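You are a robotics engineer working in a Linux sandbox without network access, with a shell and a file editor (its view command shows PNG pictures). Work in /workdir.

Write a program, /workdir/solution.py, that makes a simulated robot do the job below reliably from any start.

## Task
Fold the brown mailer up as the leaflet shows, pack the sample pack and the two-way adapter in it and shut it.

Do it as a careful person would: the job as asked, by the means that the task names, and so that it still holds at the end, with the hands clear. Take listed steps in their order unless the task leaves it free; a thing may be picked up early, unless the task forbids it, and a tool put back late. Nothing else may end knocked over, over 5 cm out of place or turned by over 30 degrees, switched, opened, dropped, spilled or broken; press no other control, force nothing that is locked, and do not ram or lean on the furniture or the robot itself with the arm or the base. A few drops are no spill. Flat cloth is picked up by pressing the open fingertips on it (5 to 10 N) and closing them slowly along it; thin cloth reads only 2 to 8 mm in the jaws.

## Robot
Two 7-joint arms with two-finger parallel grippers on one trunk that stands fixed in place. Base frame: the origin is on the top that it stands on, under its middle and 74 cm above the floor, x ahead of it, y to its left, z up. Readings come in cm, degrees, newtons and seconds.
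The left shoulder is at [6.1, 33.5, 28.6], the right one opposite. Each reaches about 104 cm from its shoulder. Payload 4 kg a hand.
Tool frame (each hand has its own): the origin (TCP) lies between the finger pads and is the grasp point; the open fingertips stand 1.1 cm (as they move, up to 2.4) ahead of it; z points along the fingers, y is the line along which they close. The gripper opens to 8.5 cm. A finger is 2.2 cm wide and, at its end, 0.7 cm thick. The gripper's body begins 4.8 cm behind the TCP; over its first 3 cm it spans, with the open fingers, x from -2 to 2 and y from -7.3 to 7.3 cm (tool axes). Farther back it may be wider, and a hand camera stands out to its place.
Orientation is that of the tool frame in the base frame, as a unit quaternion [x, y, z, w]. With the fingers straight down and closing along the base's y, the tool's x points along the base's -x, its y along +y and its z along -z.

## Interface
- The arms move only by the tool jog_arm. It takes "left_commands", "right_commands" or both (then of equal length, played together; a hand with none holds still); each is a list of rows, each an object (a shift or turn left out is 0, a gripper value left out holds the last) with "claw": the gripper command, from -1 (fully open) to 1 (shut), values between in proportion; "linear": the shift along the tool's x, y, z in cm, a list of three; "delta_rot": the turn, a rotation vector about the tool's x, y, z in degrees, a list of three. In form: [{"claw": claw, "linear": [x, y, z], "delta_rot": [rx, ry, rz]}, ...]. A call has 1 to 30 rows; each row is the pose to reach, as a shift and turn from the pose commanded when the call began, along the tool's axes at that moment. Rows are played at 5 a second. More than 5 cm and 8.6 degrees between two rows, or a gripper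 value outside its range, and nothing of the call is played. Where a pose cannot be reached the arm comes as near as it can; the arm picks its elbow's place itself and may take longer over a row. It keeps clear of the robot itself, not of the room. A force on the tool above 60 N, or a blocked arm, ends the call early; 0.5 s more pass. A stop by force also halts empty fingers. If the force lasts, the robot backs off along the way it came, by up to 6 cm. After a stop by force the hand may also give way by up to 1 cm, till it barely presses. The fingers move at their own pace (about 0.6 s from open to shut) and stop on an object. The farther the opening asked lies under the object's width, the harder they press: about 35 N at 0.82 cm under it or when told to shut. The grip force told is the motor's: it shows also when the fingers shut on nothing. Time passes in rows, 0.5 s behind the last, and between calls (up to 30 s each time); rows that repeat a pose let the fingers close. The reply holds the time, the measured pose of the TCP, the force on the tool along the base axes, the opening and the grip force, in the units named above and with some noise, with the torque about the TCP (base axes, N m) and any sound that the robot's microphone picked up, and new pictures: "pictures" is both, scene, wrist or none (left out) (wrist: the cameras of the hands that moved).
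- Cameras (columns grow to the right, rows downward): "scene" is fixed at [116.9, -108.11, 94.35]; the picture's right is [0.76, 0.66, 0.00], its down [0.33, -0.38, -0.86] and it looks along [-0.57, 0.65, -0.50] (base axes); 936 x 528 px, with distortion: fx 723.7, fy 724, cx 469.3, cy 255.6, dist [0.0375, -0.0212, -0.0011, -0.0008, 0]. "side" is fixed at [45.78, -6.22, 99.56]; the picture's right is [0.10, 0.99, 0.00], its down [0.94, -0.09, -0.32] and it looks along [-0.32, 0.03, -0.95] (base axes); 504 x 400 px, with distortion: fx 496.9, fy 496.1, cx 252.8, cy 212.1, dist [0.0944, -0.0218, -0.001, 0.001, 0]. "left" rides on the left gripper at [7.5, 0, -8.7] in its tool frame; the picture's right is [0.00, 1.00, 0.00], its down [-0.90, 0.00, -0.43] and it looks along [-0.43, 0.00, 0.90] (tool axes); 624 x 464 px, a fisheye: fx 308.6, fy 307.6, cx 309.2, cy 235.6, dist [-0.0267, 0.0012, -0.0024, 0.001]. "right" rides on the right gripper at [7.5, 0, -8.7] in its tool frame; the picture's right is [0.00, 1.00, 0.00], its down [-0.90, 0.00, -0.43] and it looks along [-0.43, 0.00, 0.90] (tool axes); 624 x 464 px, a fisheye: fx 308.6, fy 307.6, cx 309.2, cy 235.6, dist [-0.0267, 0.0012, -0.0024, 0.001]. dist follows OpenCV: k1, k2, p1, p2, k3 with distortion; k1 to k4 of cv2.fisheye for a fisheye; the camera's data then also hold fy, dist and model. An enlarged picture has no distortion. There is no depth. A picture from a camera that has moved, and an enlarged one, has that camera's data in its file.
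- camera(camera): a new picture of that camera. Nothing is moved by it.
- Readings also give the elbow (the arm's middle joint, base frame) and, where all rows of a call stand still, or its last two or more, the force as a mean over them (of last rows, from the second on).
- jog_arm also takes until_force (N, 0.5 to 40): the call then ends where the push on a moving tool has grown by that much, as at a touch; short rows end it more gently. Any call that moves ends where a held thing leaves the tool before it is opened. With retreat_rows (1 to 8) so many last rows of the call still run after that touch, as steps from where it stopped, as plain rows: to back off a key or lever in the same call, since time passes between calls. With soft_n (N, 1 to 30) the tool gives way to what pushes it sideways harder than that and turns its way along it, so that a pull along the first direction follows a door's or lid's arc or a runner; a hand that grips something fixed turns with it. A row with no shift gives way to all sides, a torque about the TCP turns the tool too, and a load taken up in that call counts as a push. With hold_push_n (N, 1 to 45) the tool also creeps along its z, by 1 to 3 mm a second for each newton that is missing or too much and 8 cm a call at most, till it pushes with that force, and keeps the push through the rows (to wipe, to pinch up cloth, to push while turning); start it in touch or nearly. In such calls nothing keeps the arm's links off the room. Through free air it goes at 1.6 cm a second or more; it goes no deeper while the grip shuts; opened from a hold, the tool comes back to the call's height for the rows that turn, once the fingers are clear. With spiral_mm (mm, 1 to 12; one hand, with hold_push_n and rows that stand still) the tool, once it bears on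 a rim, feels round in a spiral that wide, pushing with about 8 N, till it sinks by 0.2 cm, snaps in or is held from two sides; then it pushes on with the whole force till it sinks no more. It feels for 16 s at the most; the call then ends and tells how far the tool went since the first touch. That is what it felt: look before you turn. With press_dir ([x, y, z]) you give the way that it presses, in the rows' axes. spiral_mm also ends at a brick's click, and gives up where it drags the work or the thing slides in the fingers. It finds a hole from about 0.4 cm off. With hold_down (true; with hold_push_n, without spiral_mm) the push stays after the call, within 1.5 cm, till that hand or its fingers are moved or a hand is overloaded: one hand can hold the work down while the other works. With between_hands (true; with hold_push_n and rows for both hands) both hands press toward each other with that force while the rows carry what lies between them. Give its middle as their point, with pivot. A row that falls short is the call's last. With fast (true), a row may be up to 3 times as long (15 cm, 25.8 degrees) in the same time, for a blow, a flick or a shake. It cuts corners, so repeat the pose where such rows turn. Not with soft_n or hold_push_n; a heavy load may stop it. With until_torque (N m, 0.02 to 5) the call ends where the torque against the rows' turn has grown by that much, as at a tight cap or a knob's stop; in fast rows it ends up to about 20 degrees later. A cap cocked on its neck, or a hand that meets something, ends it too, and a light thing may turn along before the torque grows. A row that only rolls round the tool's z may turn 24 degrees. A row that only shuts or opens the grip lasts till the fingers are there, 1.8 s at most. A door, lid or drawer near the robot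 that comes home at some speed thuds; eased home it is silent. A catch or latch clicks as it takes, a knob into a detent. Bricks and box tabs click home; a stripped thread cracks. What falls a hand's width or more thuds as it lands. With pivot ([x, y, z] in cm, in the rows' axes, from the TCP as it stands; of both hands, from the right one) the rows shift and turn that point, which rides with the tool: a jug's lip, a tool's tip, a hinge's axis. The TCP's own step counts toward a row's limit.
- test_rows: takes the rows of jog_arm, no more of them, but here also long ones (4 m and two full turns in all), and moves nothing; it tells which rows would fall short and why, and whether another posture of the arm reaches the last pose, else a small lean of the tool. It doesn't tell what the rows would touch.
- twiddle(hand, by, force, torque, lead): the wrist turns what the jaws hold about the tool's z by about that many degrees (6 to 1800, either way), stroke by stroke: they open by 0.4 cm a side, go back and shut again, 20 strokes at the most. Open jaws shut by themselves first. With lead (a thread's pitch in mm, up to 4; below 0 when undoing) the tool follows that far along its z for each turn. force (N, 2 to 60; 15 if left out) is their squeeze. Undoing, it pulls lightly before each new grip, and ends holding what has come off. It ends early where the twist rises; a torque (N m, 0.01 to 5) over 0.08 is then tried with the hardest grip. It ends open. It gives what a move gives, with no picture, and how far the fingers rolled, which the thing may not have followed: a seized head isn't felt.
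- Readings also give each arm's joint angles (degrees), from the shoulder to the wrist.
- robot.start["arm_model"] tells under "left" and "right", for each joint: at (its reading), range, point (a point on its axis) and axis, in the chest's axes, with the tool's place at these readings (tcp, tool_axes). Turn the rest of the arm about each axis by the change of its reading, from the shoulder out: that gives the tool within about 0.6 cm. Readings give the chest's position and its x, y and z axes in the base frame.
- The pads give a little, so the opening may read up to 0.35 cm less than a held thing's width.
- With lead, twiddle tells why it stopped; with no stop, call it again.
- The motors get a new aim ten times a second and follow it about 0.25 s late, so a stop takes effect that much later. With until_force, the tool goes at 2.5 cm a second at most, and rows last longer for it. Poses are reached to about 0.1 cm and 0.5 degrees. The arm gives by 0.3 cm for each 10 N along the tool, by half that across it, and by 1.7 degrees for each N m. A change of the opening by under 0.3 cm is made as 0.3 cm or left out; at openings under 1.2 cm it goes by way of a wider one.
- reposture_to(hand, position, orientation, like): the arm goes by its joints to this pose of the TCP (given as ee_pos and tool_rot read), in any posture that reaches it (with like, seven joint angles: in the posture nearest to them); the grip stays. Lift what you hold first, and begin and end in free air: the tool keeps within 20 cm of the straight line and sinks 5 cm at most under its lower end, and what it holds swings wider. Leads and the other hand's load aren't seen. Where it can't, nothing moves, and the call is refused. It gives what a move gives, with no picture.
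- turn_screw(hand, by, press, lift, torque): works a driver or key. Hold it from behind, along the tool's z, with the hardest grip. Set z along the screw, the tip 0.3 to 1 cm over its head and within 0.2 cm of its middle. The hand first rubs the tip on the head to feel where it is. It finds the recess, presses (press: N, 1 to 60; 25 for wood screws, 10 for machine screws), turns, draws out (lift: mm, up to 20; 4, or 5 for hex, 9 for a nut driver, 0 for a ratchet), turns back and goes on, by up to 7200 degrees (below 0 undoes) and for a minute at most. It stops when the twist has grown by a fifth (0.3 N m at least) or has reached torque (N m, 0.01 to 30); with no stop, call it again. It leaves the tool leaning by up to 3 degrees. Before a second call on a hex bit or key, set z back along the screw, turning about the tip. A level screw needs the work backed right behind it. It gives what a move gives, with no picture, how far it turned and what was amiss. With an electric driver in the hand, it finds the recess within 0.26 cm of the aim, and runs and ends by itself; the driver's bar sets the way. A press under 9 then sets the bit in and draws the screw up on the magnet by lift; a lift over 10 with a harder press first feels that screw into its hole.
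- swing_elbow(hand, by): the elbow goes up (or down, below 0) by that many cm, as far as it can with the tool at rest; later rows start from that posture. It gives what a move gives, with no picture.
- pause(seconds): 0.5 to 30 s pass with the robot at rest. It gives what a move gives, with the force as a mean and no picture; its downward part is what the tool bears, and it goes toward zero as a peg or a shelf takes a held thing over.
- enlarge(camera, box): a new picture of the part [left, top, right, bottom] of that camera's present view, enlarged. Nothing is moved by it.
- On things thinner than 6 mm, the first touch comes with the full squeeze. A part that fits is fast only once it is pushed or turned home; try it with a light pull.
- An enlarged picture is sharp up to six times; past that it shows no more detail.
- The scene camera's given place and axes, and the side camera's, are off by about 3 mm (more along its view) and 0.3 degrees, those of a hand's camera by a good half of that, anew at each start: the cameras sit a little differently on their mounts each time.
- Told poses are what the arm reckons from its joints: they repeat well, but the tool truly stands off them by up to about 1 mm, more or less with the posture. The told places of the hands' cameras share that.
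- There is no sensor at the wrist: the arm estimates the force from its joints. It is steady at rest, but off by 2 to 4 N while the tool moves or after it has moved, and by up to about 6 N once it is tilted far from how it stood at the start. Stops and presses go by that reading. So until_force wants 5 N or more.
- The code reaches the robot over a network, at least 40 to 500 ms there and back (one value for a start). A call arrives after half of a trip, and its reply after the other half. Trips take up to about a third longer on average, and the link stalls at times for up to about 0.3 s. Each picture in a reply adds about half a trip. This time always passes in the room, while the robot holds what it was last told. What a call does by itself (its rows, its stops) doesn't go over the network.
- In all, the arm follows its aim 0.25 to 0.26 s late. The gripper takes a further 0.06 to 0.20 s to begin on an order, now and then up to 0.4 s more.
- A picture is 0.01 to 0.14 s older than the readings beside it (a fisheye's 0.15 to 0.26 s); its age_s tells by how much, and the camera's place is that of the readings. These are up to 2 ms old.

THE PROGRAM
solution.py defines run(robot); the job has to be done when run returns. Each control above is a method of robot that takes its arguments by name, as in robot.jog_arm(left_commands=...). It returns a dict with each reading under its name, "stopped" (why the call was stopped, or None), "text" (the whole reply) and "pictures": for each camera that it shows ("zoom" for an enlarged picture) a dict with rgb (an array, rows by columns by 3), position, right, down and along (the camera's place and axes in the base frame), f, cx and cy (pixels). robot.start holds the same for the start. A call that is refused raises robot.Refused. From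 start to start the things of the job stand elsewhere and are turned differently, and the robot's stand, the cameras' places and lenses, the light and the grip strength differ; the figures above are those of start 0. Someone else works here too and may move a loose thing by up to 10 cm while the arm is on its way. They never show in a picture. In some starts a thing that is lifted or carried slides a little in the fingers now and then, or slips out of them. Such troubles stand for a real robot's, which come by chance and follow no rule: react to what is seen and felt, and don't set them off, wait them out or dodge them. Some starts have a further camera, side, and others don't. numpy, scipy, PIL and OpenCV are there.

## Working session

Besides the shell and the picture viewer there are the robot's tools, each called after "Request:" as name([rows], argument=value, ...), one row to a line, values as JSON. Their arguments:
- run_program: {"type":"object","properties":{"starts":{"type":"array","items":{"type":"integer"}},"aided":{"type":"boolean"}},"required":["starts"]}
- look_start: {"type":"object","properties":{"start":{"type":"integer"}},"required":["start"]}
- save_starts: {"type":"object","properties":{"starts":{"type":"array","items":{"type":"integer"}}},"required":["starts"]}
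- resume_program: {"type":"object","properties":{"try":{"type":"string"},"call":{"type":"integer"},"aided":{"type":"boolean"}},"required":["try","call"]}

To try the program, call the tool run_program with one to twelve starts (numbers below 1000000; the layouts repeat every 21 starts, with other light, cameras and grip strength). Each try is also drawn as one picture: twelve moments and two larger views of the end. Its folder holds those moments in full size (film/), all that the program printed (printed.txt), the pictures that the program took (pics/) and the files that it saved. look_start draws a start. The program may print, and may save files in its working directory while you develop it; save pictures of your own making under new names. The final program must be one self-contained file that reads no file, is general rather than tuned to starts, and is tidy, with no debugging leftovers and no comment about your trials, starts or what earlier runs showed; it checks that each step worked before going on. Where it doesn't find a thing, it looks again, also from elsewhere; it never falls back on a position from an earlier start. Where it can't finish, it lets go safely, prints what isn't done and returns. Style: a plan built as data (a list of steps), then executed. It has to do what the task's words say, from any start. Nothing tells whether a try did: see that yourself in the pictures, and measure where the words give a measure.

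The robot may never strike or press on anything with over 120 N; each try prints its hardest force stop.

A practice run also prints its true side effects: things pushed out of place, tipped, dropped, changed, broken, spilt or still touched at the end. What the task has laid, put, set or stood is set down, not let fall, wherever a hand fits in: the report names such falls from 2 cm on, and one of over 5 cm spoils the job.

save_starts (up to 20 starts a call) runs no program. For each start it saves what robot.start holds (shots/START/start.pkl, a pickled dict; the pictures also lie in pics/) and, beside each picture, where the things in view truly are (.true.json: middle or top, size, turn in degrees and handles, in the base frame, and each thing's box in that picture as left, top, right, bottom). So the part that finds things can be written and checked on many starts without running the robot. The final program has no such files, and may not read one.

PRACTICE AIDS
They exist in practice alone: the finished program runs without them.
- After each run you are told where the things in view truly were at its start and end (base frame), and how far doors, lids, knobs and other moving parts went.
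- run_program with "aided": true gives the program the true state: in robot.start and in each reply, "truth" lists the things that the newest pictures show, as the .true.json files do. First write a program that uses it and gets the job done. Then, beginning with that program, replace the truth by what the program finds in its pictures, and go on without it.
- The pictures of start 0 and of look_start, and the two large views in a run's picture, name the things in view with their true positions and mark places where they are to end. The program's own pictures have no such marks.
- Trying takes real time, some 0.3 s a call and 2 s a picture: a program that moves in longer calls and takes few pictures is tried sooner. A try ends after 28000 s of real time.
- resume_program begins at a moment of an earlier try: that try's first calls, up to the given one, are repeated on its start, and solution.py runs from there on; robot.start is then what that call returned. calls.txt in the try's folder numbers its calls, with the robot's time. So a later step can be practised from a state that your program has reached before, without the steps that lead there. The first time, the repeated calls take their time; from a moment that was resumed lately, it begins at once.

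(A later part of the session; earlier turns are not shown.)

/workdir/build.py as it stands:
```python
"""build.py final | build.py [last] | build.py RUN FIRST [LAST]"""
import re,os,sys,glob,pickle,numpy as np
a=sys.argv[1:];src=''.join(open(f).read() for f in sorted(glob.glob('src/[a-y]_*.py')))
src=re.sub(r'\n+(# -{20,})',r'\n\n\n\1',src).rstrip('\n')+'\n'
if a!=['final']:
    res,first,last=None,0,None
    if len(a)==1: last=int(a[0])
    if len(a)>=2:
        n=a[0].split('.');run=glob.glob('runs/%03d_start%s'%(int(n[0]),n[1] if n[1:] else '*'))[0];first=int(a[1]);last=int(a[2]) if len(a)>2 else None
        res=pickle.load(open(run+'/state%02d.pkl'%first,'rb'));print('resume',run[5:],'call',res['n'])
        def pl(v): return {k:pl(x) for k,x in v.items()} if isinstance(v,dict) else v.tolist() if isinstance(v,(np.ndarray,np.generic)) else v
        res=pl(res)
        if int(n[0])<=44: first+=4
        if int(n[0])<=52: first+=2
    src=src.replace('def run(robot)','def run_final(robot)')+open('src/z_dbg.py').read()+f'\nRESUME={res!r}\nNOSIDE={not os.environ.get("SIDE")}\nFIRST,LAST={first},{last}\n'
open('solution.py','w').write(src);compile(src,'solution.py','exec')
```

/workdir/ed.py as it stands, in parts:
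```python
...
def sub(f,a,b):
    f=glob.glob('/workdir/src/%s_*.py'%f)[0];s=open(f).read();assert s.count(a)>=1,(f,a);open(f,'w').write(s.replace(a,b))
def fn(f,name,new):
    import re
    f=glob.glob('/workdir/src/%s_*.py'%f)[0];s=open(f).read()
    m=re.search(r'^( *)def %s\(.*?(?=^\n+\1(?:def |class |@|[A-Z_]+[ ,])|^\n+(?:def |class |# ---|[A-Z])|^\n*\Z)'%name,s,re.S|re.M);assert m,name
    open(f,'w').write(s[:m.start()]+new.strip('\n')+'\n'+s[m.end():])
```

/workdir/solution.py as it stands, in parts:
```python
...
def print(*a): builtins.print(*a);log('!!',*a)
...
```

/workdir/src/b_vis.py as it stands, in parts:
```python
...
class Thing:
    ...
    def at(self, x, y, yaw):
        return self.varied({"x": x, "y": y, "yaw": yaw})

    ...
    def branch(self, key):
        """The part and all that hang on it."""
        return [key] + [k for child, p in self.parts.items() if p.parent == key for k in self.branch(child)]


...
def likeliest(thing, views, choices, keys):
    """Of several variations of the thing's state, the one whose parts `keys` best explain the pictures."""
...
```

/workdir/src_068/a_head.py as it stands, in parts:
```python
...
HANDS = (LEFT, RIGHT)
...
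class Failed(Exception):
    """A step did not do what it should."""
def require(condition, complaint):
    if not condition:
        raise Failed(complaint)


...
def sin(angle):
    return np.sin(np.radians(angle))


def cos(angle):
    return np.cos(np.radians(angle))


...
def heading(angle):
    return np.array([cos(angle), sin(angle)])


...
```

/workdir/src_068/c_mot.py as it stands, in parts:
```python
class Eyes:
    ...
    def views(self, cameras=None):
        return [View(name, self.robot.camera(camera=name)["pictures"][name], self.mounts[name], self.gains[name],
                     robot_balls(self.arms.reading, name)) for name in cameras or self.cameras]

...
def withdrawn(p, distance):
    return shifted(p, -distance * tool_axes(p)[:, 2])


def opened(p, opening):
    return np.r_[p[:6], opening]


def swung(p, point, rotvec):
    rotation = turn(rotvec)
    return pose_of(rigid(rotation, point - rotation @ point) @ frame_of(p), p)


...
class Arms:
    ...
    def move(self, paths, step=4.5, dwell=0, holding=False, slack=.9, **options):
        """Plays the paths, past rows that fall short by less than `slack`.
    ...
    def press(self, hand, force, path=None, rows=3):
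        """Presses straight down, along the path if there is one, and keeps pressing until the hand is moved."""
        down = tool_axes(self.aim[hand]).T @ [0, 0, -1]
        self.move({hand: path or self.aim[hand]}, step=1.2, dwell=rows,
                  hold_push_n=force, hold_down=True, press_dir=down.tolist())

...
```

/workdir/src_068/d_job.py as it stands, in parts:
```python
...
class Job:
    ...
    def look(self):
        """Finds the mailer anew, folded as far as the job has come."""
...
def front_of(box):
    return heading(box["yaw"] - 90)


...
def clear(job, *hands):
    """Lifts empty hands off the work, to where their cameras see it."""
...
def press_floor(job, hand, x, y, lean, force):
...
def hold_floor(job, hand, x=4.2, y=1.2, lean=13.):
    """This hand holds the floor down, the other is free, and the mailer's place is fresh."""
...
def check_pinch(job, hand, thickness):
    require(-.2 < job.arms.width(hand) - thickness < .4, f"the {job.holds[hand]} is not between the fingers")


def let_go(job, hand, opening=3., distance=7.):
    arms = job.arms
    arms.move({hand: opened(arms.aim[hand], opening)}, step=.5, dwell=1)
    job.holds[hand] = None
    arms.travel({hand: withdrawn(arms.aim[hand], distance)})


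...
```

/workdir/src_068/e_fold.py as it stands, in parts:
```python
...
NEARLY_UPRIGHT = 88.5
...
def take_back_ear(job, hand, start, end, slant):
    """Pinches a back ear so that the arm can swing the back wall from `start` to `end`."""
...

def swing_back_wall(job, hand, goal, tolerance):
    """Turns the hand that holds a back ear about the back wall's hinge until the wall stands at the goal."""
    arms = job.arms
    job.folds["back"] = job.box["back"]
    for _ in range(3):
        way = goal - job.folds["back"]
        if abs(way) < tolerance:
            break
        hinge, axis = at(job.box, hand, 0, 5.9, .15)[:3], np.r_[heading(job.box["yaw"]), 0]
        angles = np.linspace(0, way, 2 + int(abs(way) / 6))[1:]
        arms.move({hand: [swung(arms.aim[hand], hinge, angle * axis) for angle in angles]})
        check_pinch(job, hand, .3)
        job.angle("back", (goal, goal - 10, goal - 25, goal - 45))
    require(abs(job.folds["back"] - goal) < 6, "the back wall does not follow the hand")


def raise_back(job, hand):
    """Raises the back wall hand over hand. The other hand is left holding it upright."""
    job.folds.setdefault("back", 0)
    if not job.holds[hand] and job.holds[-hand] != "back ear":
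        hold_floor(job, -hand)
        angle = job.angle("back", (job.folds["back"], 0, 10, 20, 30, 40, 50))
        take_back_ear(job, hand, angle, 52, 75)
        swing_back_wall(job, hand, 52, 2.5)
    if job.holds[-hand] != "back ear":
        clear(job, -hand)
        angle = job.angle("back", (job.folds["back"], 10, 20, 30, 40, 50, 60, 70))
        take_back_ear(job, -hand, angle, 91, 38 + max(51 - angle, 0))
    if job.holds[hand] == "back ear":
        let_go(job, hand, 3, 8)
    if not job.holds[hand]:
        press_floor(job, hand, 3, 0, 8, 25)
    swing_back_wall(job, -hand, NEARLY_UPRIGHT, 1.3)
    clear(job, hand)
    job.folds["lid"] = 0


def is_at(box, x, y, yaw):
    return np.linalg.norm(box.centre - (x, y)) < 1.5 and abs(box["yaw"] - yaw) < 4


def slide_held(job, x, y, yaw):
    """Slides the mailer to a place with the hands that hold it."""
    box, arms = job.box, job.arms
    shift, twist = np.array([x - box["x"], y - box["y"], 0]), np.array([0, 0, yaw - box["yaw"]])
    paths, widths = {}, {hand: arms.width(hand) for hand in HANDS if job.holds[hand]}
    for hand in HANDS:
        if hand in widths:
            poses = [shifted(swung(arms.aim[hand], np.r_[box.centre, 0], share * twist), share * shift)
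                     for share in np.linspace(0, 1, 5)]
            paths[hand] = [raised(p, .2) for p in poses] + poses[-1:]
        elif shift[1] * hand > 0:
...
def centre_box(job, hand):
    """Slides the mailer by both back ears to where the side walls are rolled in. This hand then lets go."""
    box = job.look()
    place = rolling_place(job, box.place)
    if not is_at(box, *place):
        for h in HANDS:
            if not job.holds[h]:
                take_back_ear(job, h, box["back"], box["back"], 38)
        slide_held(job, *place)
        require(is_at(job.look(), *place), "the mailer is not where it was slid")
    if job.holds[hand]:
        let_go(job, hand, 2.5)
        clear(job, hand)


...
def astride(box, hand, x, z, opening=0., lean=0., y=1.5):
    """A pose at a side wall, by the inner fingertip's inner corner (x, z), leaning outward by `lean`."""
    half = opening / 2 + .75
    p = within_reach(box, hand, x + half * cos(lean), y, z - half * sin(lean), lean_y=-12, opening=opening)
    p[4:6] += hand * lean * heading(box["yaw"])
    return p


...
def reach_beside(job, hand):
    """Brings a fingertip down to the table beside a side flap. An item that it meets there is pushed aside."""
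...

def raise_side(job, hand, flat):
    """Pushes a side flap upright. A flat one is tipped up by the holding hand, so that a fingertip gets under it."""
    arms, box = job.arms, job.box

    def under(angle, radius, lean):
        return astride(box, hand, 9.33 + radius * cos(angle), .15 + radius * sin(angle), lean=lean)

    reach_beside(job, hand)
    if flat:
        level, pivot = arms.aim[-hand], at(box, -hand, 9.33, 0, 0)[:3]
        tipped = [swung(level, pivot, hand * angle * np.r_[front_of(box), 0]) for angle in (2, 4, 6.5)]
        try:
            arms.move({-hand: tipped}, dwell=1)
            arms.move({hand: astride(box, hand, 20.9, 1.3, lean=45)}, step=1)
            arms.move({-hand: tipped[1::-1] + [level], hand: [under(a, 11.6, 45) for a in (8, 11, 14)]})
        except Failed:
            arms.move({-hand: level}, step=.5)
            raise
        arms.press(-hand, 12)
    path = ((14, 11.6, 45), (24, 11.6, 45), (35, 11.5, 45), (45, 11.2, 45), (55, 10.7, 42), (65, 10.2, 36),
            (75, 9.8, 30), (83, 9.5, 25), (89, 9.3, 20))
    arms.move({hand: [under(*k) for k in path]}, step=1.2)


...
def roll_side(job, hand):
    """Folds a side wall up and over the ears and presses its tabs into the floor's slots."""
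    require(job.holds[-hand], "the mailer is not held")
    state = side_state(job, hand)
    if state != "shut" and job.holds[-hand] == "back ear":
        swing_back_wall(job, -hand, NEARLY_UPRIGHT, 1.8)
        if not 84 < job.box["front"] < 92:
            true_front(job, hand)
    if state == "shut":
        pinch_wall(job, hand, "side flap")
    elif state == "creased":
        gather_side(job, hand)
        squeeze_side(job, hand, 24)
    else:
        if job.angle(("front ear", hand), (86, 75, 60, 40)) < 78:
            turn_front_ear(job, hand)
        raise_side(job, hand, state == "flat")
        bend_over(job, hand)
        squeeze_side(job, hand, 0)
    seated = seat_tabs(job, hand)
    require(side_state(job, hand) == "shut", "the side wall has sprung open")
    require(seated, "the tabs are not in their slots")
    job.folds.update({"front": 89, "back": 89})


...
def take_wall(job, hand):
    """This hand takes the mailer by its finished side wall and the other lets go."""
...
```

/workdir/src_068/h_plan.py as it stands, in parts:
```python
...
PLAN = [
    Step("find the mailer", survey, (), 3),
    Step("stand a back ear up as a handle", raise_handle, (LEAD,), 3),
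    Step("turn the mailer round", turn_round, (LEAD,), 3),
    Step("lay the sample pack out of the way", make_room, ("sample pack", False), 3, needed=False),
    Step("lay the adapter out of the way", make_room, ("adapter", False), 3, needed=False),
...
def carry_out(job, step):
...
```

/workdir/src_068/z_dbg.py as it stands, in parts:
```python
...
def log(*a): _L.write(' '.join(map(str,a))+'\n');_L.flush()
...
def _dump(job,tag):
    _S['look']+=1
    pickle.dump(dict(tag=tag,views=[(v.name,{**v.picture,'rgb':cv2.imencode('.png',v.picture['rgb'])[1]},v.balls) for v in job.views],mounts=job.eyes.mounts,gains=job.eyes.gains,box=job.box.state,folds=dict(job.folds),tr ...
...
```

```bash
cd /workdir && cp -r src src_069 && cat > p70.py <<'E'
from ed import *
fn('e','swing_back_wall','''
def swing_back_wall(job, hand, goal, tolerance):
    """Turns the hand that holds a back ear about the back wall's hinge until the wall stands at the goal."""
    arms = job.arms
    job.folds["back"] = job.box["back"]
    for _ in range(3):
        way = goal - job.folds["back"]
        if abs(way) < tolerance:
            break
        hinge, axis = at(job.box, hand, 0, 5.9, .15)[:3], np.r_[heading(job.box["yaw"]), 0]
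        angles = np.linspace(0, way, 2 + int(abs(way) / 6))[1:]
        arms.move({hand: [swung(arms.aim[hand], hinge, angle * axis) for angle in angles]})
        check_pinch(job, hand, .3)
        if abs(job.angle("back", (goal, goal - 10, goal - 25, goal - 45)) - goal) > 12:
            break
    if abs(job.folds["back"] - goal) > 6:
        let_go(job, hand)
        raise Failed("the back wall does not follow the hand")


def glance_at_back_wall(job):
    """About how steeply the back wall stands."""
    choices = [{"back": angle} for angle in (job.box["back"], 88, 70, 55, 40, 25, 10)]
    return likeliest(job.box, job.eyes.views(), choices, job.box.branch("back"))["back"]
''')
fn('e','raise_back','''
def raise_back(job, hand):
    """Raises the back wall hand over hand. The other hand is left holding it upright."""
    def back_angle():
        return job.angle("back", (job.folds["back"], *range(0, 91, 10)))

    if "back ear" not in job.holds.values():
        job.folds["back"] = glance_at_back_wall(job) if "back" in job.folds else 0
        hold_floor(job, -hand)
        angle = back_angle()
        if angle < 48:
            take_back_ear(job, hand, angle, 52, 75)
            swing_back_wall(job, hand, 52, 2.5)
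    if job.holds[-hand] != "back ear":
        clear(job, -hand)
        angle = back_angle()
        take_back_ear(job, -hand, angle, 91, 38 + max(51 - angle, 0))
    if job.holds[hand] == "back ear":
        let_go(job, hand, 3, 8)
    if not job.holds[hand]:
        press_floor(job, hand, 3, 0, 8, 25)
    swing_back_wall(job, -hand, NEARLY_UPRIGHT, 1.3)
    clear(job, hand)
    job.folds["lid"] = 0


def keep_back_up(job, hand):
    """Raises the back wall anew if it has slipped from the other hand."""
    if job.holds[-hand] != "back ear" or glance_at_back_wall(job) < 78:
        for h in HANDS:
            if job.holds[h] == "back ear":
                let_go(job, h)
        clear(job, *HANDS)
        raise_back(job, hand)
''')
sub('e','''This hand then lets go."""
    box = job.look()
''','''This hand then lets go."""
    keep_back_up(job, hand)
    box = job.look()
''')
fn('e','raise_side','''
def under_flap(box, hand, angle, radius=11.6, lean=45.):
    return astride(box, hand, 9.33 + radius * cos(angle), .15 + radius * sin(angle), lean=lean)


def get_under_flap(job, hand):
    """The holding hand tips the mailer, so that this hand's fingertip gets under the flat side flap."""
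    arms, box, holder = job.arms, job.box, -hand
    level, width, pivot = arms.aim[holder], arms.width(holder), at(box, holder, 9.33, 0, 0)[:3]
    tipped = [swung(level, pivot, hand * angle * np.r_[front_of(box), 0]) for angle in (2, 4, 6.5)]
    try:
        arms.move({holder: tipped}, dwell=1)
        check_pinch(job, holder, width)
        require(arms.move({hand: astride(box, hand, 20.9, 1.3, lean=45)}, step=1, until_force=8),
                "the side flap has not come up")
        arms.move({holder: tipped[1::-1] + [level], hand: [under_flap(box, hand, a) for a in (8, 11, 14)]})
        check_pinch(job, holder, width)
        require(job.holds[holder] != "back ear" or glance_at_back_wall(job) > 78, "the back wall has slipped")
    except Failed:
        arms.move({hand: astride(box, hand, 24.5, 1.5, lean=45)}, step=1)
        arms.move({holder: level}, step=.5, until_force=15)
        let_go(job, holder)
        raise
    arms.press(holder, 12)


def raise_side(job, hand, flat):
    """Pushes a side flap upright."""
    reach_beside(job, hand)
    if flat:
        get_under_flap(job, hand)
    path = ((14, 11.6, 45), (24, 11.6, 45), (35, 11.5, 45), (45, 11.2, 45), (55, 10.7, 42), (65, 10.2, 36),
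            (75, 9.8, 30), (83, 9.5, 25), (89, 9.3, 20))
    job.arms.move({hand: [under_flap(job.box, hand, *k) for k in path]}, step=1.2)
''')
sub('e','''    require(job.holds[-hand], "the mailer is not held")
    state = side_state''','''    if hand == job.lead:
        keep_back_up(job, hand)
    else:
        take_wall(job, -hand)
    state = side_state''')
E
PYTHONPATH=. python3 p70.py && diff src_069/e_fold.py src/e_fold.py | head -150 && cat >> src/z_dbg.py <<'E'
_gl0=glance_at_back_wall
def glance_at_back_wall(job):
    v=job.eyes.views;keep=job.views
    def spy(*a): job.views=v(*a);return job.views
    job.eyes.views=spy
    try: a=_gl0(job)
    finally: del job.eyes.views
    _dump(job,'glance');job.views=keep;log('B',_S['look'],'glance %.0f'%a,'true',_T.get('back wall',{}).get('now'));return a
E
python3 build.py 069.2007 16
```

```text
343,344c343,353
<         job.angle("back", (goal, goal - 10, goal - 25, goal - 45))
<     require(abs(job.folds["back"] - goal) < 6, "the back wall does not follow the hand")
---
>         if abs(job.angle("back", (goal, goal - 10, goal - 25, goal - 45)) - goal) > 12:
>             break
>     if abs(job.folds["back"] - goal) > 6:
>         let_go(job, hand)
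>         raise Failed("the back wall does not follow the hand")
> 
> 
> def glance_at_back_wall(job):
>     """About how steeply the back wall stands."""
>     choices = [{"back": angle} for angle in (job.box["back"], 88, 70, 55, 40, 25, 10)]
>     return likeliest(job.box, job.eyes.views(), choices, job.box.branch("back"))["back"]
349,350c358,362
<     job.folds.setdefault("back", 0)
<     if not job.holds[hand] and job.holds[-hand] != "back ear":
---
>     def back_angle():
>         return job.angle("back", (job.folds["back"], *range(0, 91, 10)))
> 
>     if "back ear" not in job.holds.values():
>         job.folds["back"] = glance_at_back_wall(job) if "back" in job.folds else 0
352,354c364,367
<         angle = job.angle("back", (job.folds["back"], 0, 10, 20, 30, 40, 50))
<         take_back_ear(job, hand, angle, 52, 75)
<         swing_back_wall(job, hand, 52, 2.5)
---
>         angle = back_angle()
>         if angle < 48:
>             take_back_ear(job, hand, angle, 52, 75)
>             swing_back_wall(job, hand, 52, 2.5)
357c370
<         angle = job.angle("back", (job.folds["back"], 10, 20, 30, 40, 50, 60, 70))
---
>         angle = back_angle()
367a381,390
> def keep_back_up(job, hand):
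>     """Raises the back wall anew if it has slipped from the other hand."""
>     if job.holds[-hand] != "back ear" or glance_at_back_wall(job) < 78:
>         for h in HANDS:
>             if job.holds[h] == "back ear":
>                 let_go(job, h)
>         clear(job, *HANDS)
>         raise_back(job, hand)
> 
> 
391a415
>     keep_back_up(job, hand)
438,440c462,463
< def raise_side(job, hand, flat):
<     """Pushes a side flap upright. A flat one is tipped up by the holding hand, so that a fingertip gets under it."""
<     arms, box = job.arms, job.box
---
> def under_flap(box, hand, angle, radius=11.6, lean=45.):
>     return astride(box, hand, 9.33 + radius * cos(angle), .15 + radius * sin(angle), lean=lean)
442,443d464
<     def under(angle, radius, lean):
<         return astride(box, hand, 9.33 + radius * cos(angle), .15 + radius * sin(angle), lean=lean)
444a466,488
> def get_under_flap(job, hand):
>     """The holding hand tips the mailer, so that this hand's fingertip gets under the flat side flap."""
>     arms, box, holder = job.arms, job.box, -hand
>     level, width, pivot = arms.aim[holder], arms.width(holder), at(box, holder, 9.33, 0, 0)[:3]
>     tipped = [swung(level, pivot, hand * angle * np.r_[front_of(box), 0]) for angle in (2, 4, 6.5)]
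>     try:
>         arms.move({holder: tipped}, dwell=1)
>         check_pinch(job, holder, width)
>         require(arms.move({hand: astride(box, hand, 20.9, 1.3, lean=45)}, step=1, until_force=8),
>                 "the side flap has not come up")
>         arms.move({holder: tipped[1::-1] + [level], hand: [under_flap(box, hand, a) for a in (8, 11, 14)]})
>         check_pinch(job, holder, width)
>         require(job.holds[holder] != "back ear" or glance_at_back_wall(job) > 78, "the back wall has slipped")
>     except Failed:
>         arms.move({hand: astride(box, hand, 24.5, 1.5, lean=45)}, step=1)
>         arms.move({holder: level}, step=.5, until_force=15)
>         let_go(job, holder)
>         raise
>     arms.press(holder, 12)
> 
> 
> def raise_side(job, hand, flat):
>     """Pushes a side flap upright."""
447,456c491
<         level, pivot = arms.aim[-hand], at(box, -hand, 9.33, 0, 0)[:3]
<         tipped = [swung(level, pivot, hand * angle * np.r_[front_of(box), 0]) for angle in (2, 4, 6.5)]
<         try:
<             arms.move({-hand: tipped}, dwell=1)
<             arms.move({hand: astride(box, hand, 20.9, 1.3, lean=45)}, step=1)
<             arms.move({-hand: tipped[1::-1] + [level], hand: [under(a, 11.6, 45) for a in (8, 11, 14)]})
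<         except Failed:
<             arms.move({-hand: level}, step=.5)
<             raise
<         arms.press(-hand, 12)
---
>         get_under_flap(job, hand)
459c494
<     arms.move({hand: [under(*k) for k in path]}, step=1.2)
---
>     job.arms.move({hand: [under_flap(job.box, hand, *k) for k in path]}, step=1.2)
541c576,579
<     require(job.holds[-hand], "the mailer is not held")
---
>     if hand == job.lead:
>         keep_back_up(job, hand)
>     else:
>         take_wall(job, -hand)
resume 069_start2007 call 287
```

Request:
resume_program(try="069_start2007", call=287, aided=true)

```text
start 2007: the program ran to its end; ended at 844 s after 352 calls; force stops 0; side effects: none; picture: runs/070_start2007/film.png
truly, at the start (base frame, cm): brown mailer middle [9.7, 15.8, 0.2], turned -98.0 degrees; sample pack middle [23.1, 41.3, 1.0], turned 149.0 degrees; brown mailer inside top [10.1, 15.7, 0.3], turned -98.0 degrees; two-way adapter middle [19.3, -28.5, 1.0], turned 157.0 degrees; leaflet middle [51.9, 10.2, 13.3], turned -92.0 degrees; brown mailer tuck flap middle [35.9, 12.1, 0.2], turned to -0.0 degrees (shut 90.0, open 0.0); brown mailer right lid wing middle [26.1, 2.8, 0.2], turned to 0.0 degrees (shut 90.0, open 0.0); brown mailer lid middle [27.5, 13.3, 0.2], turned to -0.0 degrees (shut 90.0, open 0.0); marker pen middle [47.0, 50.0, 0.9], turned -78.0 degrees; brown mailer right back ear middle [16.9, 3.0, 0.2], turned to 0.0 degrees (shut 90.0, open 0.0); fuse carton middle [58.5, 48.5, 4.5], turned -92.0 degrees; brown mailer left lid wing middle [29.0, 23.7, 0.2], turned to 0.0 degrees (shut 90.0, open 0.0); brown mailer back wall middle [18.7, 14.5, 0.2], turned to -0.0 degrees (shut 90.0, open 0.0); fuse carton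 middle [58.0, 41.0, 4.5], turned -85.0 degrees; fuse carton middle [58.0, 56.0, 4.5], turned -87.0 degrees; brown mailer left back ear middle [20.2, 26.0, 0.2], turned to 0.0 degrees (shut 90.0, open 0.0)
truly, at the end (base frame, cm): brown mailer middle [21.2, -0.1, 0.2], turned 90.0 degrees; sample pack middle [21.3, 3.0, 1.3], turned 179.0 degrees; brown mailer inside top [20.8, -0.1, 0.3], turned 90.0 degrees; two-way adapter middle [20.6, -3.7, 1.3], turned -178.0 degrees; brown mailer right wall top middle [21.1, 8.9, 6.4], turned to 92.8 degrees (shut 90.0, open 0.0); brown mailer left wall top middle [21.2, -9.1, 6.4], turned to 93.7 degrees (shut 90.0, open 0.0); brown mailer right front ear middle [24.4, 8.9, 3.2], turned to 89.5 degrees (shut 90.0, open 0.0); brown mailer left front ear middle [24.5, -9.1, 3.2], turned to 89.5 degrees (shut 90.0, open 0.0); brown mailer right outer wall middle [21.1, 9.3, 3.3], turned to 89.6 degrees (shut 90.0, open 0.0); brown mailer left outer wall middle [21.2, -9.5, 3.3], turned to 89.6 degrees (shut 90.0, open 0.0); brown mailer right lid wing middle [20.9, 8.1, 4.0], turned to 89.0 degrees (shut 90.0, open 0.0); brown mailer left lid wing middle [21.0, -8.4, 4.0], turned to 87.9 degrees (shut 90.0, open 0.0); brown mailer right inner wall middle [21.1, 8.5, 3.3], turned to 86.5 degrees (shut 90.0, open 0.0); brown mailer left inner wall middle [21.2, -8.8, 3.3], turned to 86.7 degrees (shut 90.0, open 0.0); brown mailer right back ear middle [17.8, 8.9, 3.2], turned to 89.5 degrees (shut 90.0, open 0.0); brown mailer left back ear middle [17.9, -9.1, 3.2], turned to 89.5 degrees (shut 90.0, open 0.0)
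truly, parts that move: brown mailer tuck flap turns from 90 (shut) to 0 (open) degrees: -0 at the start, -0 to 114.1 on the way, 88.2 at the end; brown mailer right lid wing turns from 90 (shut) to 0 (open) degrees: 0 at the start, -0.3 to 97.5 on the way, 89 at the end; brown mailer lid turns from 90 (shut) to 0 (open) degrees: -0 at the start, -2.8 to 91.3 on the way, 91.3 at the end; brown mailer right back ear turns from 90 (shut) to 0 (open) degrees: 0 at the start, 0 to 147.2 on the way, 89.5 at the end; brown mailer left lid wing turns from 90 (shut) to 0 (open) degrees: 0 at the start, -0.1 to 97.7 on the way, 87.9 at the end; brown mailer back wall turns from 90 (shut) to 0 (open) degrees: -0 at the start, -0.1 to 91.3 on the way, 89.7 at the end; brown mailer left back ear turns from 90 (shut) to 0 (open) degrees: 0 at the start, 0 to 144.8 on the way, 89.5 at the end; brown mailer left outer wall turns from 90 (shut) to 0 (open) degrees: -0 at the start, -0 to 90.5 on the way, 89.6 at the end
Trouble with 'roll the first side wall in': the back wall has slipped.
Trouble with 'pack the adapter': stopped in row 1 (right hand): the held thing left the tool; the commanded pose is now the measured one.
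```

```bash
cd /workdir && python3 sm.py 070.2007 s 16 21 | cut -c1-200
```

```text
== 16 roll the first side wall in [[39, 50, 10], [41, 7, 11]] #287 t0
B 1 glance 88 true 87.5
L 2 #296 side_state<roll_side s0.95 err -0.15,0.05,0.0
L 3 #299 s0.94 err -0.14,0.04,0.0
A feR 86.0 true 84.5
. #300 t397 reach_beside<raise_side fw=88 bw=88 feL=86 beL=90 feR=84 beR=84 b@[26.3,0.0,0.2] 90/0 s@[23.1,41.3,1.0] 149/0 t@[22.0,-36.0,1.0] -180/0
. #302 t401 get_under_flap<raise_side bw=43 beL=81 b@[25.5,-0.6,0.3] 84/1
. #304 t404 get_under_flap<raise_side beL=89 b@[26.2,-0.2,0.2] 88/0
B 4 glance 40 true 42.6
. #310 t410 let_go<get_under_flap beL=85
!! Trouble with 'roll the first side wall in': the back wall has slipped.
B 5 glance 40 true 42.6
L 6 #321 press_floor<hold_floor s0.95 err -0.01,0.01,0.3 
L 7 #326 press_floor<hold_floor s0.92 err -0.00,0.04,0.4 
L 8 #329 s0.92 err -0.02,0.04,0.5 
A bw 42.2 true 42.6
. #332 t440 pinch<take_back_ear beR=90
. #333 t441 swing_back_wall<raise_back bw=52
L 9 #336 s0.90 err 0.08,0.04,0.5
A bw 51.5 true 52.5
L 10 #341 s0.95 err 0.03,-0.08,0.5
A bw 51.8 true 52.5
. #344 t455 pinch<take_back_ear beL=90
. #345 t457 let_go<raise_back beR=84
L 11 #350 press_floor<raise_back s0.96 err -0.02,-0.07,-0.5 
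L 12 #355 press_floor<raise_back s0.95 err -0.02,-0.11,-0.5 
. #356 t468 swing_back_wall<raise_back bw=89
L 13 #359 s0.93 err -0.08,-0.11,-0.3
A bw 88.3 true 89.3
L 14 #367 side_state<roll_side s0.94 err -0.10,0.04,-0.3
L 15 #370 s0.93 err -0.10,0.04,-0.3
A feR 86.0 true 84.4
. #373 t485 get_under_flap<raise_side OL=6 b@[26.2,-0.2,1.1] 89/6
. #375 t489 get_under_flap<raise_side OL=1 OR=14 TR=7 IR=7 b@[26.3,-0.2,0.3] 89/1
B 16 glance 90 true 89.4
. #380 t495 raise_side<roll_side feR=89 beR=89 OR=88 TR=4 IR=4
. #381 t499 bend_over<roll_side OR=90 TR=69 IR=10
. #382 t502 bend_over<roll_side OR=87 TR=74
. #383 t504 squeeze_side<roll_side TR=95
. #384 t506 squeeze_side<roll_side TR=90 IR=35
. #385 t508 squeeze_side<roll_side OR=89 TR=98 IR=44
. #386 t509 squeeze_side<roll_side RF(-3,-2,5)w3.5 IR=53
. #387 t510 squeeze_side<roll_side RF(-4,-2,7)w2.3 OR=90 TR=86 IR=78
. #388 t512 squeeze_side<roll_side RF(-5,-4,8)w1.9 feR=93 beR=93 TR=76 IR=94
. #389 t513 squeeze_side<roll_side RF(-3,-4,10)w1.0 feR=90 beR=90 TR=70 IR=110
. #390 t514 squeeze_side<roll_side RF(-2,-2,11)w0.9 
. #391 t515 squeeze_side<roll_side RF(-2,0,11)w1.0 TR=68 IR=112
. #392 t516 squeeze_side<roll_side RF(-2,-3,8)w1.0 TR=70 IR=110
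. #393 t518 seat_tabs<roll_side RF(-4,-5,33)w1.0 TR=80 IR=101 heard: click, click
. #394 t518 seat_tabs<roll_side RF(-5,-6,40)w1.0 
. #395 t520 seat_tabs<roll_side RF(-5,-8,41)w1.0 TR=82 IR=99
. #396 t521 seat_tabs<roll_side RF(-2,-4,7)w1.0 
. #397 t523 seat_tabs<roll_side IR=97
. #401 t529 press<seat_tabs TR=95 IR=85
. #402 t530 rise<seat_tabs b@[26.1,-0.4,0.2] 88/0
L 17 #409 side_state<roll_side s0.87 err -0.14,0.09,0.2
== 17 change hands [[38, 47, 6], [49, 6, 19]] #409 t533
L 18 #412 take_wall s0.89 err -0.14,0.08,0.0
. #415 t543 pinch<pinch_wall RF(-3,-4,3)w1.0 
. #416 t545 let_go<take_wall beL=85 b@[26.1,-0.2,0.2] 88/0
== 18 roll the second side wall in [[59, 8, 31], [42, 32, 1]] #418 t550
L 19 #424 side_state<roll_side s0.94 err 0.00,0.18,0.0
L 20 #427 s0.94 err 0.01,0.16,0.0
A feL 86.0 true 85.4
. #430 t562 get_under_flap<raise_side RF(-4,-0,5)w1.0 b@[26.1,-0.3,1.1] 88/6
. #432 t565 get_under_flap<raise_side RF(-3,-4,3)w1.0 OL=13 TL=7 IL=6 b@[26.1,-0.3,0.3] 88/1
. #434 t571 raise_side<roll_side feL=89 beL=89 OL=87 TL=5 IL=4
. #435 t574 bend_over<roll_side OL=90 TL=69 IL=10
. #436 t577 bend_over<roll_side OL=87 TL=75
. #437 t580 squeeze_side<roll_side TL=93 IL=14
. #438 t581 squeeze_side<roll_side TL=85 IL=42
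. #439 t583 squeeze_side<roll_side OL=88 TL=90 IL=57
. #440 t584 squeeze_side<roll_side TL=95
. #441 t585 squeeze_side<roll_side OL=90 TL=81 IL=85
. #442 t586 squeeze_side<roll_side TL=70 IL=103
. #443 t588 squeeze_side<roll_side TL=68 IL=112
. #445 t590 squeeze_side<roll_side LF(0,-4,5)w1.0 
. #446 t592 squeeze_side<roll_side TL=71 IL=109
. #447 t593 seat_tabs<roll_side LF(-4,2,32)w0.9 
. #448 t594 seat_tabs<roll_side LF(-4,2,36)w1.0 TL=80 IL=100 heard: click, click
. #449 t595 seat_tabs<roll_side LF(-3,1,40)w1.0 
. #450 t596 seat_tabs<roll_side LF(-2,2,39)w1.0 TL=84 IL=97
. #451 t598 seat_tabs<roll_side LF(1,-1,6)w1.0 
. #456 t606 press<seat_tabs TL=95 IL=85
. #458 t610 clear<seat_tabs b@[26.1,-0.1,0.2] 88/0
L 21 #464 side_state<roll_side s0.91 err -0.06,-0.11,0.2
== 19 set the box back from the table's edge [[55, 7, 26], [42, 32, 1]] #464 t610
. #465 t614 rise<set_box_back RF(-4,-2,5)w1.0 
L 22 #468 set_box_back s0.90 err -0.03,-0.01,0.2
. #469 t616 slide_held<set_box_back b@[26.0,-0.3,0.2] 88/0
. #470 t618 slide_held<set_box_back RF(-3,-2,6)w1.0 b@[22.2,0.0,0.2] 90/0
. #471 t620 let_go<set_box_back TR=93
L 23 #476 set_box_back s0.86 err -0.09,0.02,-0.4
== 20 pack the sample pack [[55, 7, 26], [49, 7, 20]] #476 t624
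L 24 #479 s0.85 err -0.09,0.03,-0.4
A lid -0.4 true -0.4
I 25 sample pack 22.8,41.0,148 s0.34 true ([23.1, 41.3, 1.0], 149.0)
G sample pack (1, -32, 20, [22.0, 3.0, 10.0, -0.0]) 1s
I 26 sample pack 23.0,41.2,149 s0.87 true ([23.1, 41.3, 1.0], 149.0)
I 27 sample pack 23.0,41.3,148 s0.87 true ([23.1, 41.3, 1.0], 149.0)
. #492 t641 pick<pack s@[23.2,41.1,1.1] 148/0
. #493 t642 pick<pack s@[23.1,41.1,3.1] 149/0
. #494 t646 follow<pack s@[21.7,3.0,10.3] 179/0
L 28 #497 pack s0.88 err -0.17,0.00,-0.3
. #501 t650 set_down<pack s@[22.0,3.0,10.4] 179/9
. #502 t653 set_down<pack s@[22.0,3.1,4.3] 179/9
. #503 t655 set_down<pack s@[22.0,3.2,1.8] 179/9
. #504 t656 set_down<pack s@[22.0,3.2,1.3] 178/0
I 29 sample pack 21.8,3.1,-2 s0.67 true ([22.0, 3.2, 1.3], 178.0)
== 21 pack the adapter [[65, 8, 37], [50, 7, 20]] #510 t666
L 30 #513 s0.85 err -0.09,0.04,-0.5
A lid -0.3 true -0.4
I 31 adapter 22.7,-35.9,181 s0.48 true ([22.0, -36.0, 1.0], -180.0)
G adapter (-1, 1, 20, [22.0, -3.0, 10.0, -1.0]) 1s
I 32 adapter 22.8,-36.0,180 s0.57 true ([22.0, -36.0, 1.0], -180.0)
I 33 adapter 22.9,-36.0,179 s0.54 true ([22.0, -36.0, 1.0], -180.0)
. #526 t680 pick<pack t@[22.1,-36.0,1.2] -180/0
. #527 t681 pick<pack t@[22.4,-36.0,1.0] 179/0
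. #528 t682 follow<pack  LEFT
!! Trouble with 'pack the adapter': stopped in row 1 (right hand): the held thing left the tool; the commanded pose is now the measured one.
L 34 #536 s0.83 err -0.08,0.01,-0.4
A lid -0.4 true -0.4
I 35 adapter 23.1,-35.9,178 s0.48 true ([22.4, -36.0, 1.0], 179.0)
G adapter (-1, -2, 20, [22.0, -3.0, 10.0, -0.0]) 1s
I 36 adapter 23.1,-36.0,179 s0.57 true ([22.4, -36.0, 1.0], 179.0)
I 37 adapter 23.1,-36.0,178 s0.54 true ([22.4, -36.0, 1.0], 179.0)
. #550 t707 pick<pack t@[22.3,-36.0,3.0] 179/0
. #551 t711 follow<pack t@[21.0,-3.5,10.3] 180/0
L 38 #554 pack s0.88 err -0.10,0.03,-0.4
. #558 t714 set_down<pack t@[21.2,-3.5,10.3] -179/9
. #559 t718 set_down<pack t@[21.1,-3.5,4.1] -179/8
. #560 t720 set_down<pack RF(-5,-3,0)w4.0 t@[21.2,-3.5,1.6] -179/8
. #561 t721 set_down<pack t@[21.2,-3.5,1.3] -179/0
I 39 adapter 21.9,-3.4,1 s0.54 true ([21.2, -3.5, 1.3], -179.0)
```

```bash
cd /workdir && grep -l "slide_held<centre_box" runs/069_*/log.txt; grep -h "^== 1[58]" runs/069_start2034/log.txt runs/069_start2028/log.txt runs/069_start2036/log.txt; cat > x7.py <<'E'
def experiment(job,key):
    job.arms.aim=job.saved_aim
    step=int(key.split(':')[1]);n={'c':0};cp=check_pinch;arms=job.arms
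    def bad(job,hand,t):
        who=sys._getframe(1).f_code.co_name
        if n['c']==0 and who==('get_under_flap' if step==18 else 'slide_held'):
            n['c']=1;p=arms.aim[hand];h=hand if step==18 else -job.lead;p=arms.aim[h]
            arms.move({h:opened(p,3)},dwell=2);arms.move({h:withdrawn(opened(p,3),5)});arms.move({h:withdrawn(p,5)},dwell=2);log('FORCED SLIP')
        cp(job,hand,t)
    globals()['check_pinch']=bad
    for s in PLAN[step:20]:
        if not carry_out(job,s): log('FAILED',s.what);break
    else: log('DONE')
E
python3 xb.py x7.py 069.2028:18:0 069.2034:15:0
```

```text
runs/069_start2007/log.txt
runs/069_start2028/log.txt
runs/069_start2031/log.txt
runs/069_start2034/log.txt
runs/069_start2049/log.txt
== 15 bring the mailer before the robot [[42, 14, -4], [39, 51, 15]] #326 t478
== 18 roll the second side wall in [[34, 33, -11], [70, 8, 43]] #393 t575
== 15 bring the mailer before the robot [[30, 50, 3], [59, 15, 16]] #270 t385
== 18 roll the second side wall in [[53, 7, 23], [39, 32, -4]] #339 t486
== 15 bring the mailer before the robot [[5, 60, -36], [36, 16, 9]] #242 t290
== 18 roll the second side wall in [[8, 15, -18], [32, 38, -6]] #299 t358
resume 069_start2028 call 339 t 486.1
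resume 069_start2034 call 326 t 477.9
```

Request:
resume_program(try="069_start2028", call=339, aided=true)

```text
start 2028: the program ran to its end; ended at 606 s after 86 calls; force stops 0; side effects: none; picture: runs/071_start2028/film.png
truly, at the start (base frame, cm): brown mailer middle [9.7, 15.8, 0.2], turned -98.0 degrees; sample pack middle [23.1, 41.3, 1.0], turned 149.0 degrees; brown mailer inside top [10.1, 15.7, 0.3], turned -98.0 degrees; two-way adapter middle [19.3, -28.5, 1.0], turned 157.0 degrees; leaflet middle [51.9, 10.2, 13.3], turned -92.0 degrees; marker pen middle [47.0, 50.0, 0.9], turned -78.0 degrees; fuse carton middle [58.5, 48.5, 4.5], turned -92.0 degrees; fuse carton middle [58.0, 41.0, 4.5], turned -85.0 degrees; fuse carton middle [58.0, 56.0, 4.5], turned -87.0 degrees; brown mailer right lid wing middle [26.1, 2.8, 0.2], turned to 0.0 degrees (shut 90.0, open 0.0); brown mailer tuck flap middle [35.9, 12.1, 0.2], turned to -0.0 degrees (shut 90.0, open 0.0); brown mailer lid middle [27.5, 13.3, 0.2], turned to -0.0 degrees (shut 90.0, open 0.0); brown mailer right back ear middle [16.9, 3.0, 0.2], turned to 0.0 degrees (shut 90.0, open 0.0); brown mailer back wall middle [18.7, 14.5, 0.2], turned to -0.0 degrees (shut 90.0, open 0.0); grip carton middle [58.5, -20.0, 4.5], turned -94.0 degrees; brown mailer left lid wing middle [29.0, 23.7, 0.2], turned to 0.0 degrees (shut 90.0, open 0.0)
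truly, at the end (base frame, cm): brown mailer middle [22.0, 0.0, 0.2], turned 90.0 degrees; sample pack middle [23.1, 41.3, 1.0], turned 149.0 degrees; brown mailer inside top [21.6, 0.0, 0.3], turned 90.0 degrees; two-way adapter middle [20.0, -35.8, 1.0], turned 180.0 degrees; brown mailer right wall top middle [22.0, 9.0, 6.4], turned to 93.7 degrees (shut 90.0, open 0.0); brown mailer left wall top middle [22.0, -9.0, 6.4], turned to 91.7 degrees (shut 90.0, open 0.0); brown mailer right lid wing middle [16.0, 10.6, 12.3], turned to 0.2 degrees (shut 90.0, open 0.0); brown mailer left lid wing middle [16.0, -10.5, 12.3], turned to 0.5 degrees (shut 90.0, open 0.0); brown mailer right front ear middle [25.3, 9.0, 3.2], turned to 89.5 degrees (shut 90.0, open 0.0); brown mailer left front ear middle [25.3, -9.0, 3.2], turned to 89.5 degrees (shut 90.0, open 0.0); brown mailer right outer wall middle [22.0, 9.4, 3.3], turned to 89.6 degrees (shut 90.0, open 0.0); brown mailer left outer wall middle [22.0, -9.3, 3.3], turned to 89.6 degrees (shut 90.0, open 0.0); brown mailer right inner wall middle [22.0, 8.7, 3.3], turned to 85.6 degrees (shut 90.0, open 0.0); brown mailer left inner wall middle [22.0, -8.6, 3.3], turned to 87.7 degrees (shut 90.0, open 0.0); brown mailer right back ear middle [18.7, 9.0, 3.2], turned to 89.5 degrees (shut 90.0, open 0.0); brown mailer left back ear middle [18.7, -9.0, 3.2], turned to 89.5 degrees (shut 90.0, open 0.0)
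truly, parts that move: brown mailer right lid wing turns from 90 (shut) to 0 (open) degrees: 0 at the start, 0 to 0.3 on the way, 0.2 at the end; brown mailer tuck flap turns from 90 (shut) to 0 (open) degrees: -0 at the start, -0 to 0.2 on the way, 0.1 at the end; brown mailer lid turns from 90 (shut) to 0 (open) degrees: -0 at the start, -0.1 to 0.2 on the way, -0.1 at the end; brown mailer right back ear turns from 90 (shut) to 0 (open) degrees: 0 at the start, -0.1 to 145.7 on the way, 89.5 at the end; brown mailer back wall turns from 90 (shut) to 0 (open) degrees: -0 at the start, -0.2 to 89.4 on the way, 89.4 at the end; brown mailer left lid wing turns from 90 (shut) to 0 (open) degrees: 0 at the start, 0 to 0.7 on the way, 0.5 at the end; brown mailer left back ear turns from 90 (shut) to 0 (open) degrees: 0 at the start, 0 to 145.7 on the way, 89.5 at the end; brown mailer left inner wall turns from 90 (shut) to 0 (open) degrees: 0 at the start, 0 to 114.4 on the way, 87.7 at the end
Trouble with 'roll the second side wall in': the side wall is not between the fingers.
```

Request:
resume_program(try="069_start2034", call=326, aided=true)

```text
start 2034: the program ran to its end; ended at 719 s after 185 calls; force stops 0; side effects: none; picture: runs/072_start2034/film.png
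truly, at the start (base frame, cm): brown mailer middle [13.9, 12.7, 0.2], turned 106.0 degrees; sample pack middle [9.3, -15.4, 1.0], turned 31.0 degrees; brown mailer inside top [13.6, 12.6, 0.3], turned 106.0 degrees; two-way adapter middle [-0.8, 46.9, 1.0], turned -67.0 degrees; brown mailer left front ear middle [25.7, 3.9, 0.2], turned to -0.0 degrees (shut 90.0, open 0.0); brown mailer left inner wall middle [19.2, -6.0, 0.2], turned to 0.0 degrees (shut 90.0, open 0.0); brown mailer left wall top middle [18.2, -2.7, 0.2], turned to 0.0 degrees (shut 90.0, open 0.0); brown mailer left outer wall middle [17.3, 0.6, 0.2], turned to -0.0 degrees (shut 90.0, open 0.0); brown mailer front wall middle [22.6, 15.1, 0.2], turned to 0.0 degrees (shut 90.0, open 0.0); brown mailer left back ear middle [8.5, -0.9, 0.2], turned to 0.0 degrees (shut 90.0, open 0.0); brown mailer right front ear middle [19.4, 26.3, 0.2], turned to -0.0 degrees (shut 90.0, open 0.0); brown mailer back wall middle [5.2, 10.2, 0.2], turned to -0.0 degrees (shut 90.0, open 0.0); brown mailer right outer wall middle [10.6, 24.7, 0.2], turned to -0.0 degrees (shut 90.0, open 0.0)
truly, at the end (base frame, cm): brown mailer middle [21.4, 0.2, 0.2], turned 90.0 degrees; sample pack middle [20.1, -35.9, 1.0], turned 0.0 degrees; brown mailer inside top [21.0, 0.2, 0.3], turned 90.0 degrees; two-way adapter middle [19.1, 42.1, 1.0], turned 180.0 degrees; brown mailer right wall top middle [21.4, 9.2, 6.4], turned to 92.9 degrees (shut 90.0, open 0.0); brown mailer left wall top middle [21.4, -8.9, 6.4], turned to 93.8 degrees (shut 90.0, open 0.0); brown mailer right lid wing middle [15.4, 10.7, 12.3], turned to 0.0 degrees (shut 90.0, open 0.0); brown mailer left lid wing middle [15.4, -10.4, 12.3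], turned to 0.2 degrees (shut 90.0, open 0.0); brown mailer right front ear middle [24.7, 9.2, 3.2], turned to 89.5 degrees (shut 90.0, open 0.0); brown mailer left front ear middle [24.7, -8.8, 3.2], turned to 89.5 degrees (shut 90.0, open 0.0); brown mailer right outer wall middle [21.4, 9.5, 3.3], turned to 89.6 degrees (shut 90.0, open 0.0); brown mailer left outer wall middle [21.4, -9.2, 3.3], turned to 89.6 degrees (shut 90.0, open 0.0); brown mailer right inner wall middle [21.4, 8.8, 3.3], turned to 86.5 degrees (shut 90.0, open 0.0); brown mailer left inner wall middle [21.4, -8.5, 3.3], turned to 85.5 degrees (shut 90.0, open 0.0); brown mailer right back ear middle [18.1, 9.2, 3.2], turned to 89.5 degrees (shut 90.0, open 0.0); brown mailer left back ear middle [18.1, -8.8, 3.2], turned to 89.5 degrees (shut 90.0, open 0.0)
truly, parts that move: brown mailer left front ear turns from 90 (shut) to 0 (open) degrees: -0 at the start, -41 to 147.7 on the way, 89.5 at the end; brown mailer left inner wall turns from 90 (shut) to 0 (open) degrees: 0 at the start, 0 to 110.7 on the way, 85.5 at the end; brown mailer left wall top turns from 90 (shut) to 0 (open) degrees: 0 at the start, 0 to 98.4 on the way, 93.8 at the end; brown mailer left outer wall turns from 90 (shut) to 0 (open) degrees: -0 at the start, -0 to 90.4 on the way, 89.6 at the end; brown mailer front wall turns from 90 (shut) to 0 (open) degrees: 0 at the start, 0 to 150.2 on the way, 89.3 at the end; brown mailer left back ear turns from 90 (shut) to 0 (open) degrees: 0 at the start, 0 to 145.8 on the way, 89.5 at the end; brown mailer right front ear turns from 90 (shut) to 0 (open) degrees: -0 at the start, -41 to 149 on the way, 89.5 at the end; brown mailer back wall turns from 90 (shut) to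 0 (open) degrees: -0 at the start, -0 to 89.3 on the way, 89.3 at the end
Trouble with 'bring the mailer before the robot': the back ear is not between the fingers.
```

```bash
cd /workdir && python3 sm.py 071 072; python3 sm.py 072.2034 s 15 15 | cut -c1-200; python3 sm.py 071.2028 s 18 18 | head -24| cut -c1-200
```

```text
071_start2028 worst err (0.12, '5') min support (0.81, '7')
  feL86 feL86 !!
  [18] * #356 t506 get_under_flap<raise_side  stopped in row 6 (right hand): the force on the tool changed by as much as was asked; the commanded pose now lies on the row's line, as far along as the tool got
  [18] !! Trouble with 'roll the second side wall in': the side wall is not between the fingers.
  [19] DONE
072_start2034 worst err (0.62, '23') min support (0.77, '23')
  bw43 bw52 bw52 bw88 feL86 !! feR86 !!
  [15] !! Trouble with 'bring the mailer before the robot': the back ear is not between the fingers.
  [19] DONE
== 15 bring the mailer before the robot [[42, 14, -4], [39, 51, 15]] #326 t0
B 1 glance 88 true 88.1
L 2 #332 centre_box s0.92 err 0.09,-0.03,-0.3
. #333 t484 take_back_ear<centre_box fw=87 bw=88 feL=86 beL=85 feR=85 beR=90 b@[26.2,-9.0,0.2] 114/0 s@[20.1,-35.9,1.0] 0/0 t@[19.1,42.1,1.0] 180/0
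. #335 t487 pinch<take_back_ear beL=90
. #336 t491 slide_held<centre_box b@[25.6,0.1,0.2] 90/0
. #337 t492 bad<slide_held beR=84
FORCED SLIP
!! Trouble with 'bring the mailer before the robot': the back ear is not between the fingers.
. #343 t505 let_go<keep_back_up bw=44 beL=85
B 3 glance 40 true 43.5
L 4 #352 press_floor<hold_floor s0.96 err 0.07,-0.03,0.3 
L 5 #357 press_floor<hold_floor s0.96 err 0.05,-0.05,0.2 
L 6 #360 s0.96 err 0.05,-0.04,0.2 
A bw 43.3 true 43.5
. #363 t529 pinch<take_back_ear beL=90
. #364 t530 swing_back_wall<raise_back bw=52
L 7 #367 s0.94 err 0.02,-0.01,0.3 
A bw 51.8 true 51.9
L 8 #372 s0.94 err 0.03,0.04,0.5
A bw 51.6 true 52.0
. #375 t544 pinch<take_back_ear beR=90
. #376 t546 let_go<raise_back beL=85
L 9 #381 press_floor<raise_back s0.97 err -0.03,-0.00,-0.3 
L 10 #386 press_floor<raise_back s0.95 err -0.04,0.01,-0.2
. #387 t558 swing_back_wall<raise_back bw=87
L 11 #390 s0.92 err -0.07,-0.02,0.6
A bw 87.6 true 87.3
L 12 #395 centre_box s0.95 err 0.00,-0.05,0.1
== 18 roll the second side wall in [[53, 7, 23], [39, 32, -4]] #339 t0
L 1 #345 side_state<roll_side s0.90 err -0.04,-0.10,0.4
L 2 #348 s0.88 err -0.04,-0.10,0.4
A feL 86.0 true 85.9
. #349 t495 reach_beside<raise_side fw=88 bw=89 feL=86 feR=90 beR=90 OR=90 TR=94 IR=86 b@[26.1,-0.1,0.2] 88/0 s@[23.1,41.3,1.0] 149/0 t@[20.0,-35.8,1.0] 180/0
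. #351 t499 get_under_flap<raise_side b@[26.0,-0.2,1.2] 89/6
. #352 t501 bad<get_under_flap b@[26.0,-0.4,0.2] 89/0
FORCED SLIP
* #356 t506 get_under_flap<raise_side  stopped in row 6 (right hand): the force on the tool changed by as much as was asked; the commanded pose now lies on the row's line, as far along as the tool got
!! Trouble with 'roll the second side wall in': the side wall is not between the fingers.
. #360 t518 retire<back_off beL=84
L 3 #363 take_wall<roll_side s0.91 err -0.06,-0.07,-0.3
L 4 #372 side_state<roll_side s0.88 err 0.02,-0.11,-0.3
L 5 #375 s0.89 err 0.02,-0.12,-0.3
A feL 86.0 true 85.8
. #378 t539 get_under_flap<raise_side b@[26.1,-0.6,1.2] 88/6
. #380 t542 get_under_flap<raise_side OL=13 TL=7 IL=6 b@[26.1,-0.5,0.3] 89/1
. #382 t548 raise_side<roll_side feL=89 beL=89 OL=88 TL=4 IL=4
. #383 t551 bend_over<roll_side OL=90 TL=69 IL=10
. #384 t554 bend_over<roll_side OL=86 TL=75
. #385 t556 squeeze_side<roll_side TL=95
. #386 t558 squeeze_side<roll_side TL=91 IL=36
. #387 t559 squeeze_side<roll_side OL=89 TL=98 IL=47
. #388 t560 squeeze_side<roll_side IL=53
```

```bash
cd /workdir && python3 build.py final && cp solution.py final_073.py && rm -rf src_073 && cp -r src src_073 && wc -l solution.py && awk 'length>120' solution.py | wc -l && grep -n "open(\|pickle\|truth\|log(" solution.py; python3 - <<'E'
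import ast,re
s=open('solution.py').read();t=ast.parse(s)
names=[n.name for n in ast.walk(t) if isinstance(n,(ast.FunctionDef,ast.ClassDef))]+[x.id for n in t.body if isinstance(n,ast.Assign) for tg in n.targets for x in ast.walk(tg) if isinstance(x,ast.Name)]
print([n for n in names if len(re.findall(r'\b%s\b'%n,s))<2])
E
python3 -c "print([(n,n%21) for n in range(3000,3024)])"
```

```text
2157 solution.py
0
['run', '__getitem__']
[(3000, 18), (3001, 19), (3002, 20), (3003, 0), (3004, 1), (3005, 2), (3006, 3), (3007, 4), (3008, 5), (3009, 6), (3010, 7), (3011, 8), (3012, 9), (3013, 10), (3014, 11), (3015, 12), (3016, 13), (3017, 14), (3018, 15), (3019, 16), (3020, 17), (3021, 18), (3022, 19), (3023, 20)]
```

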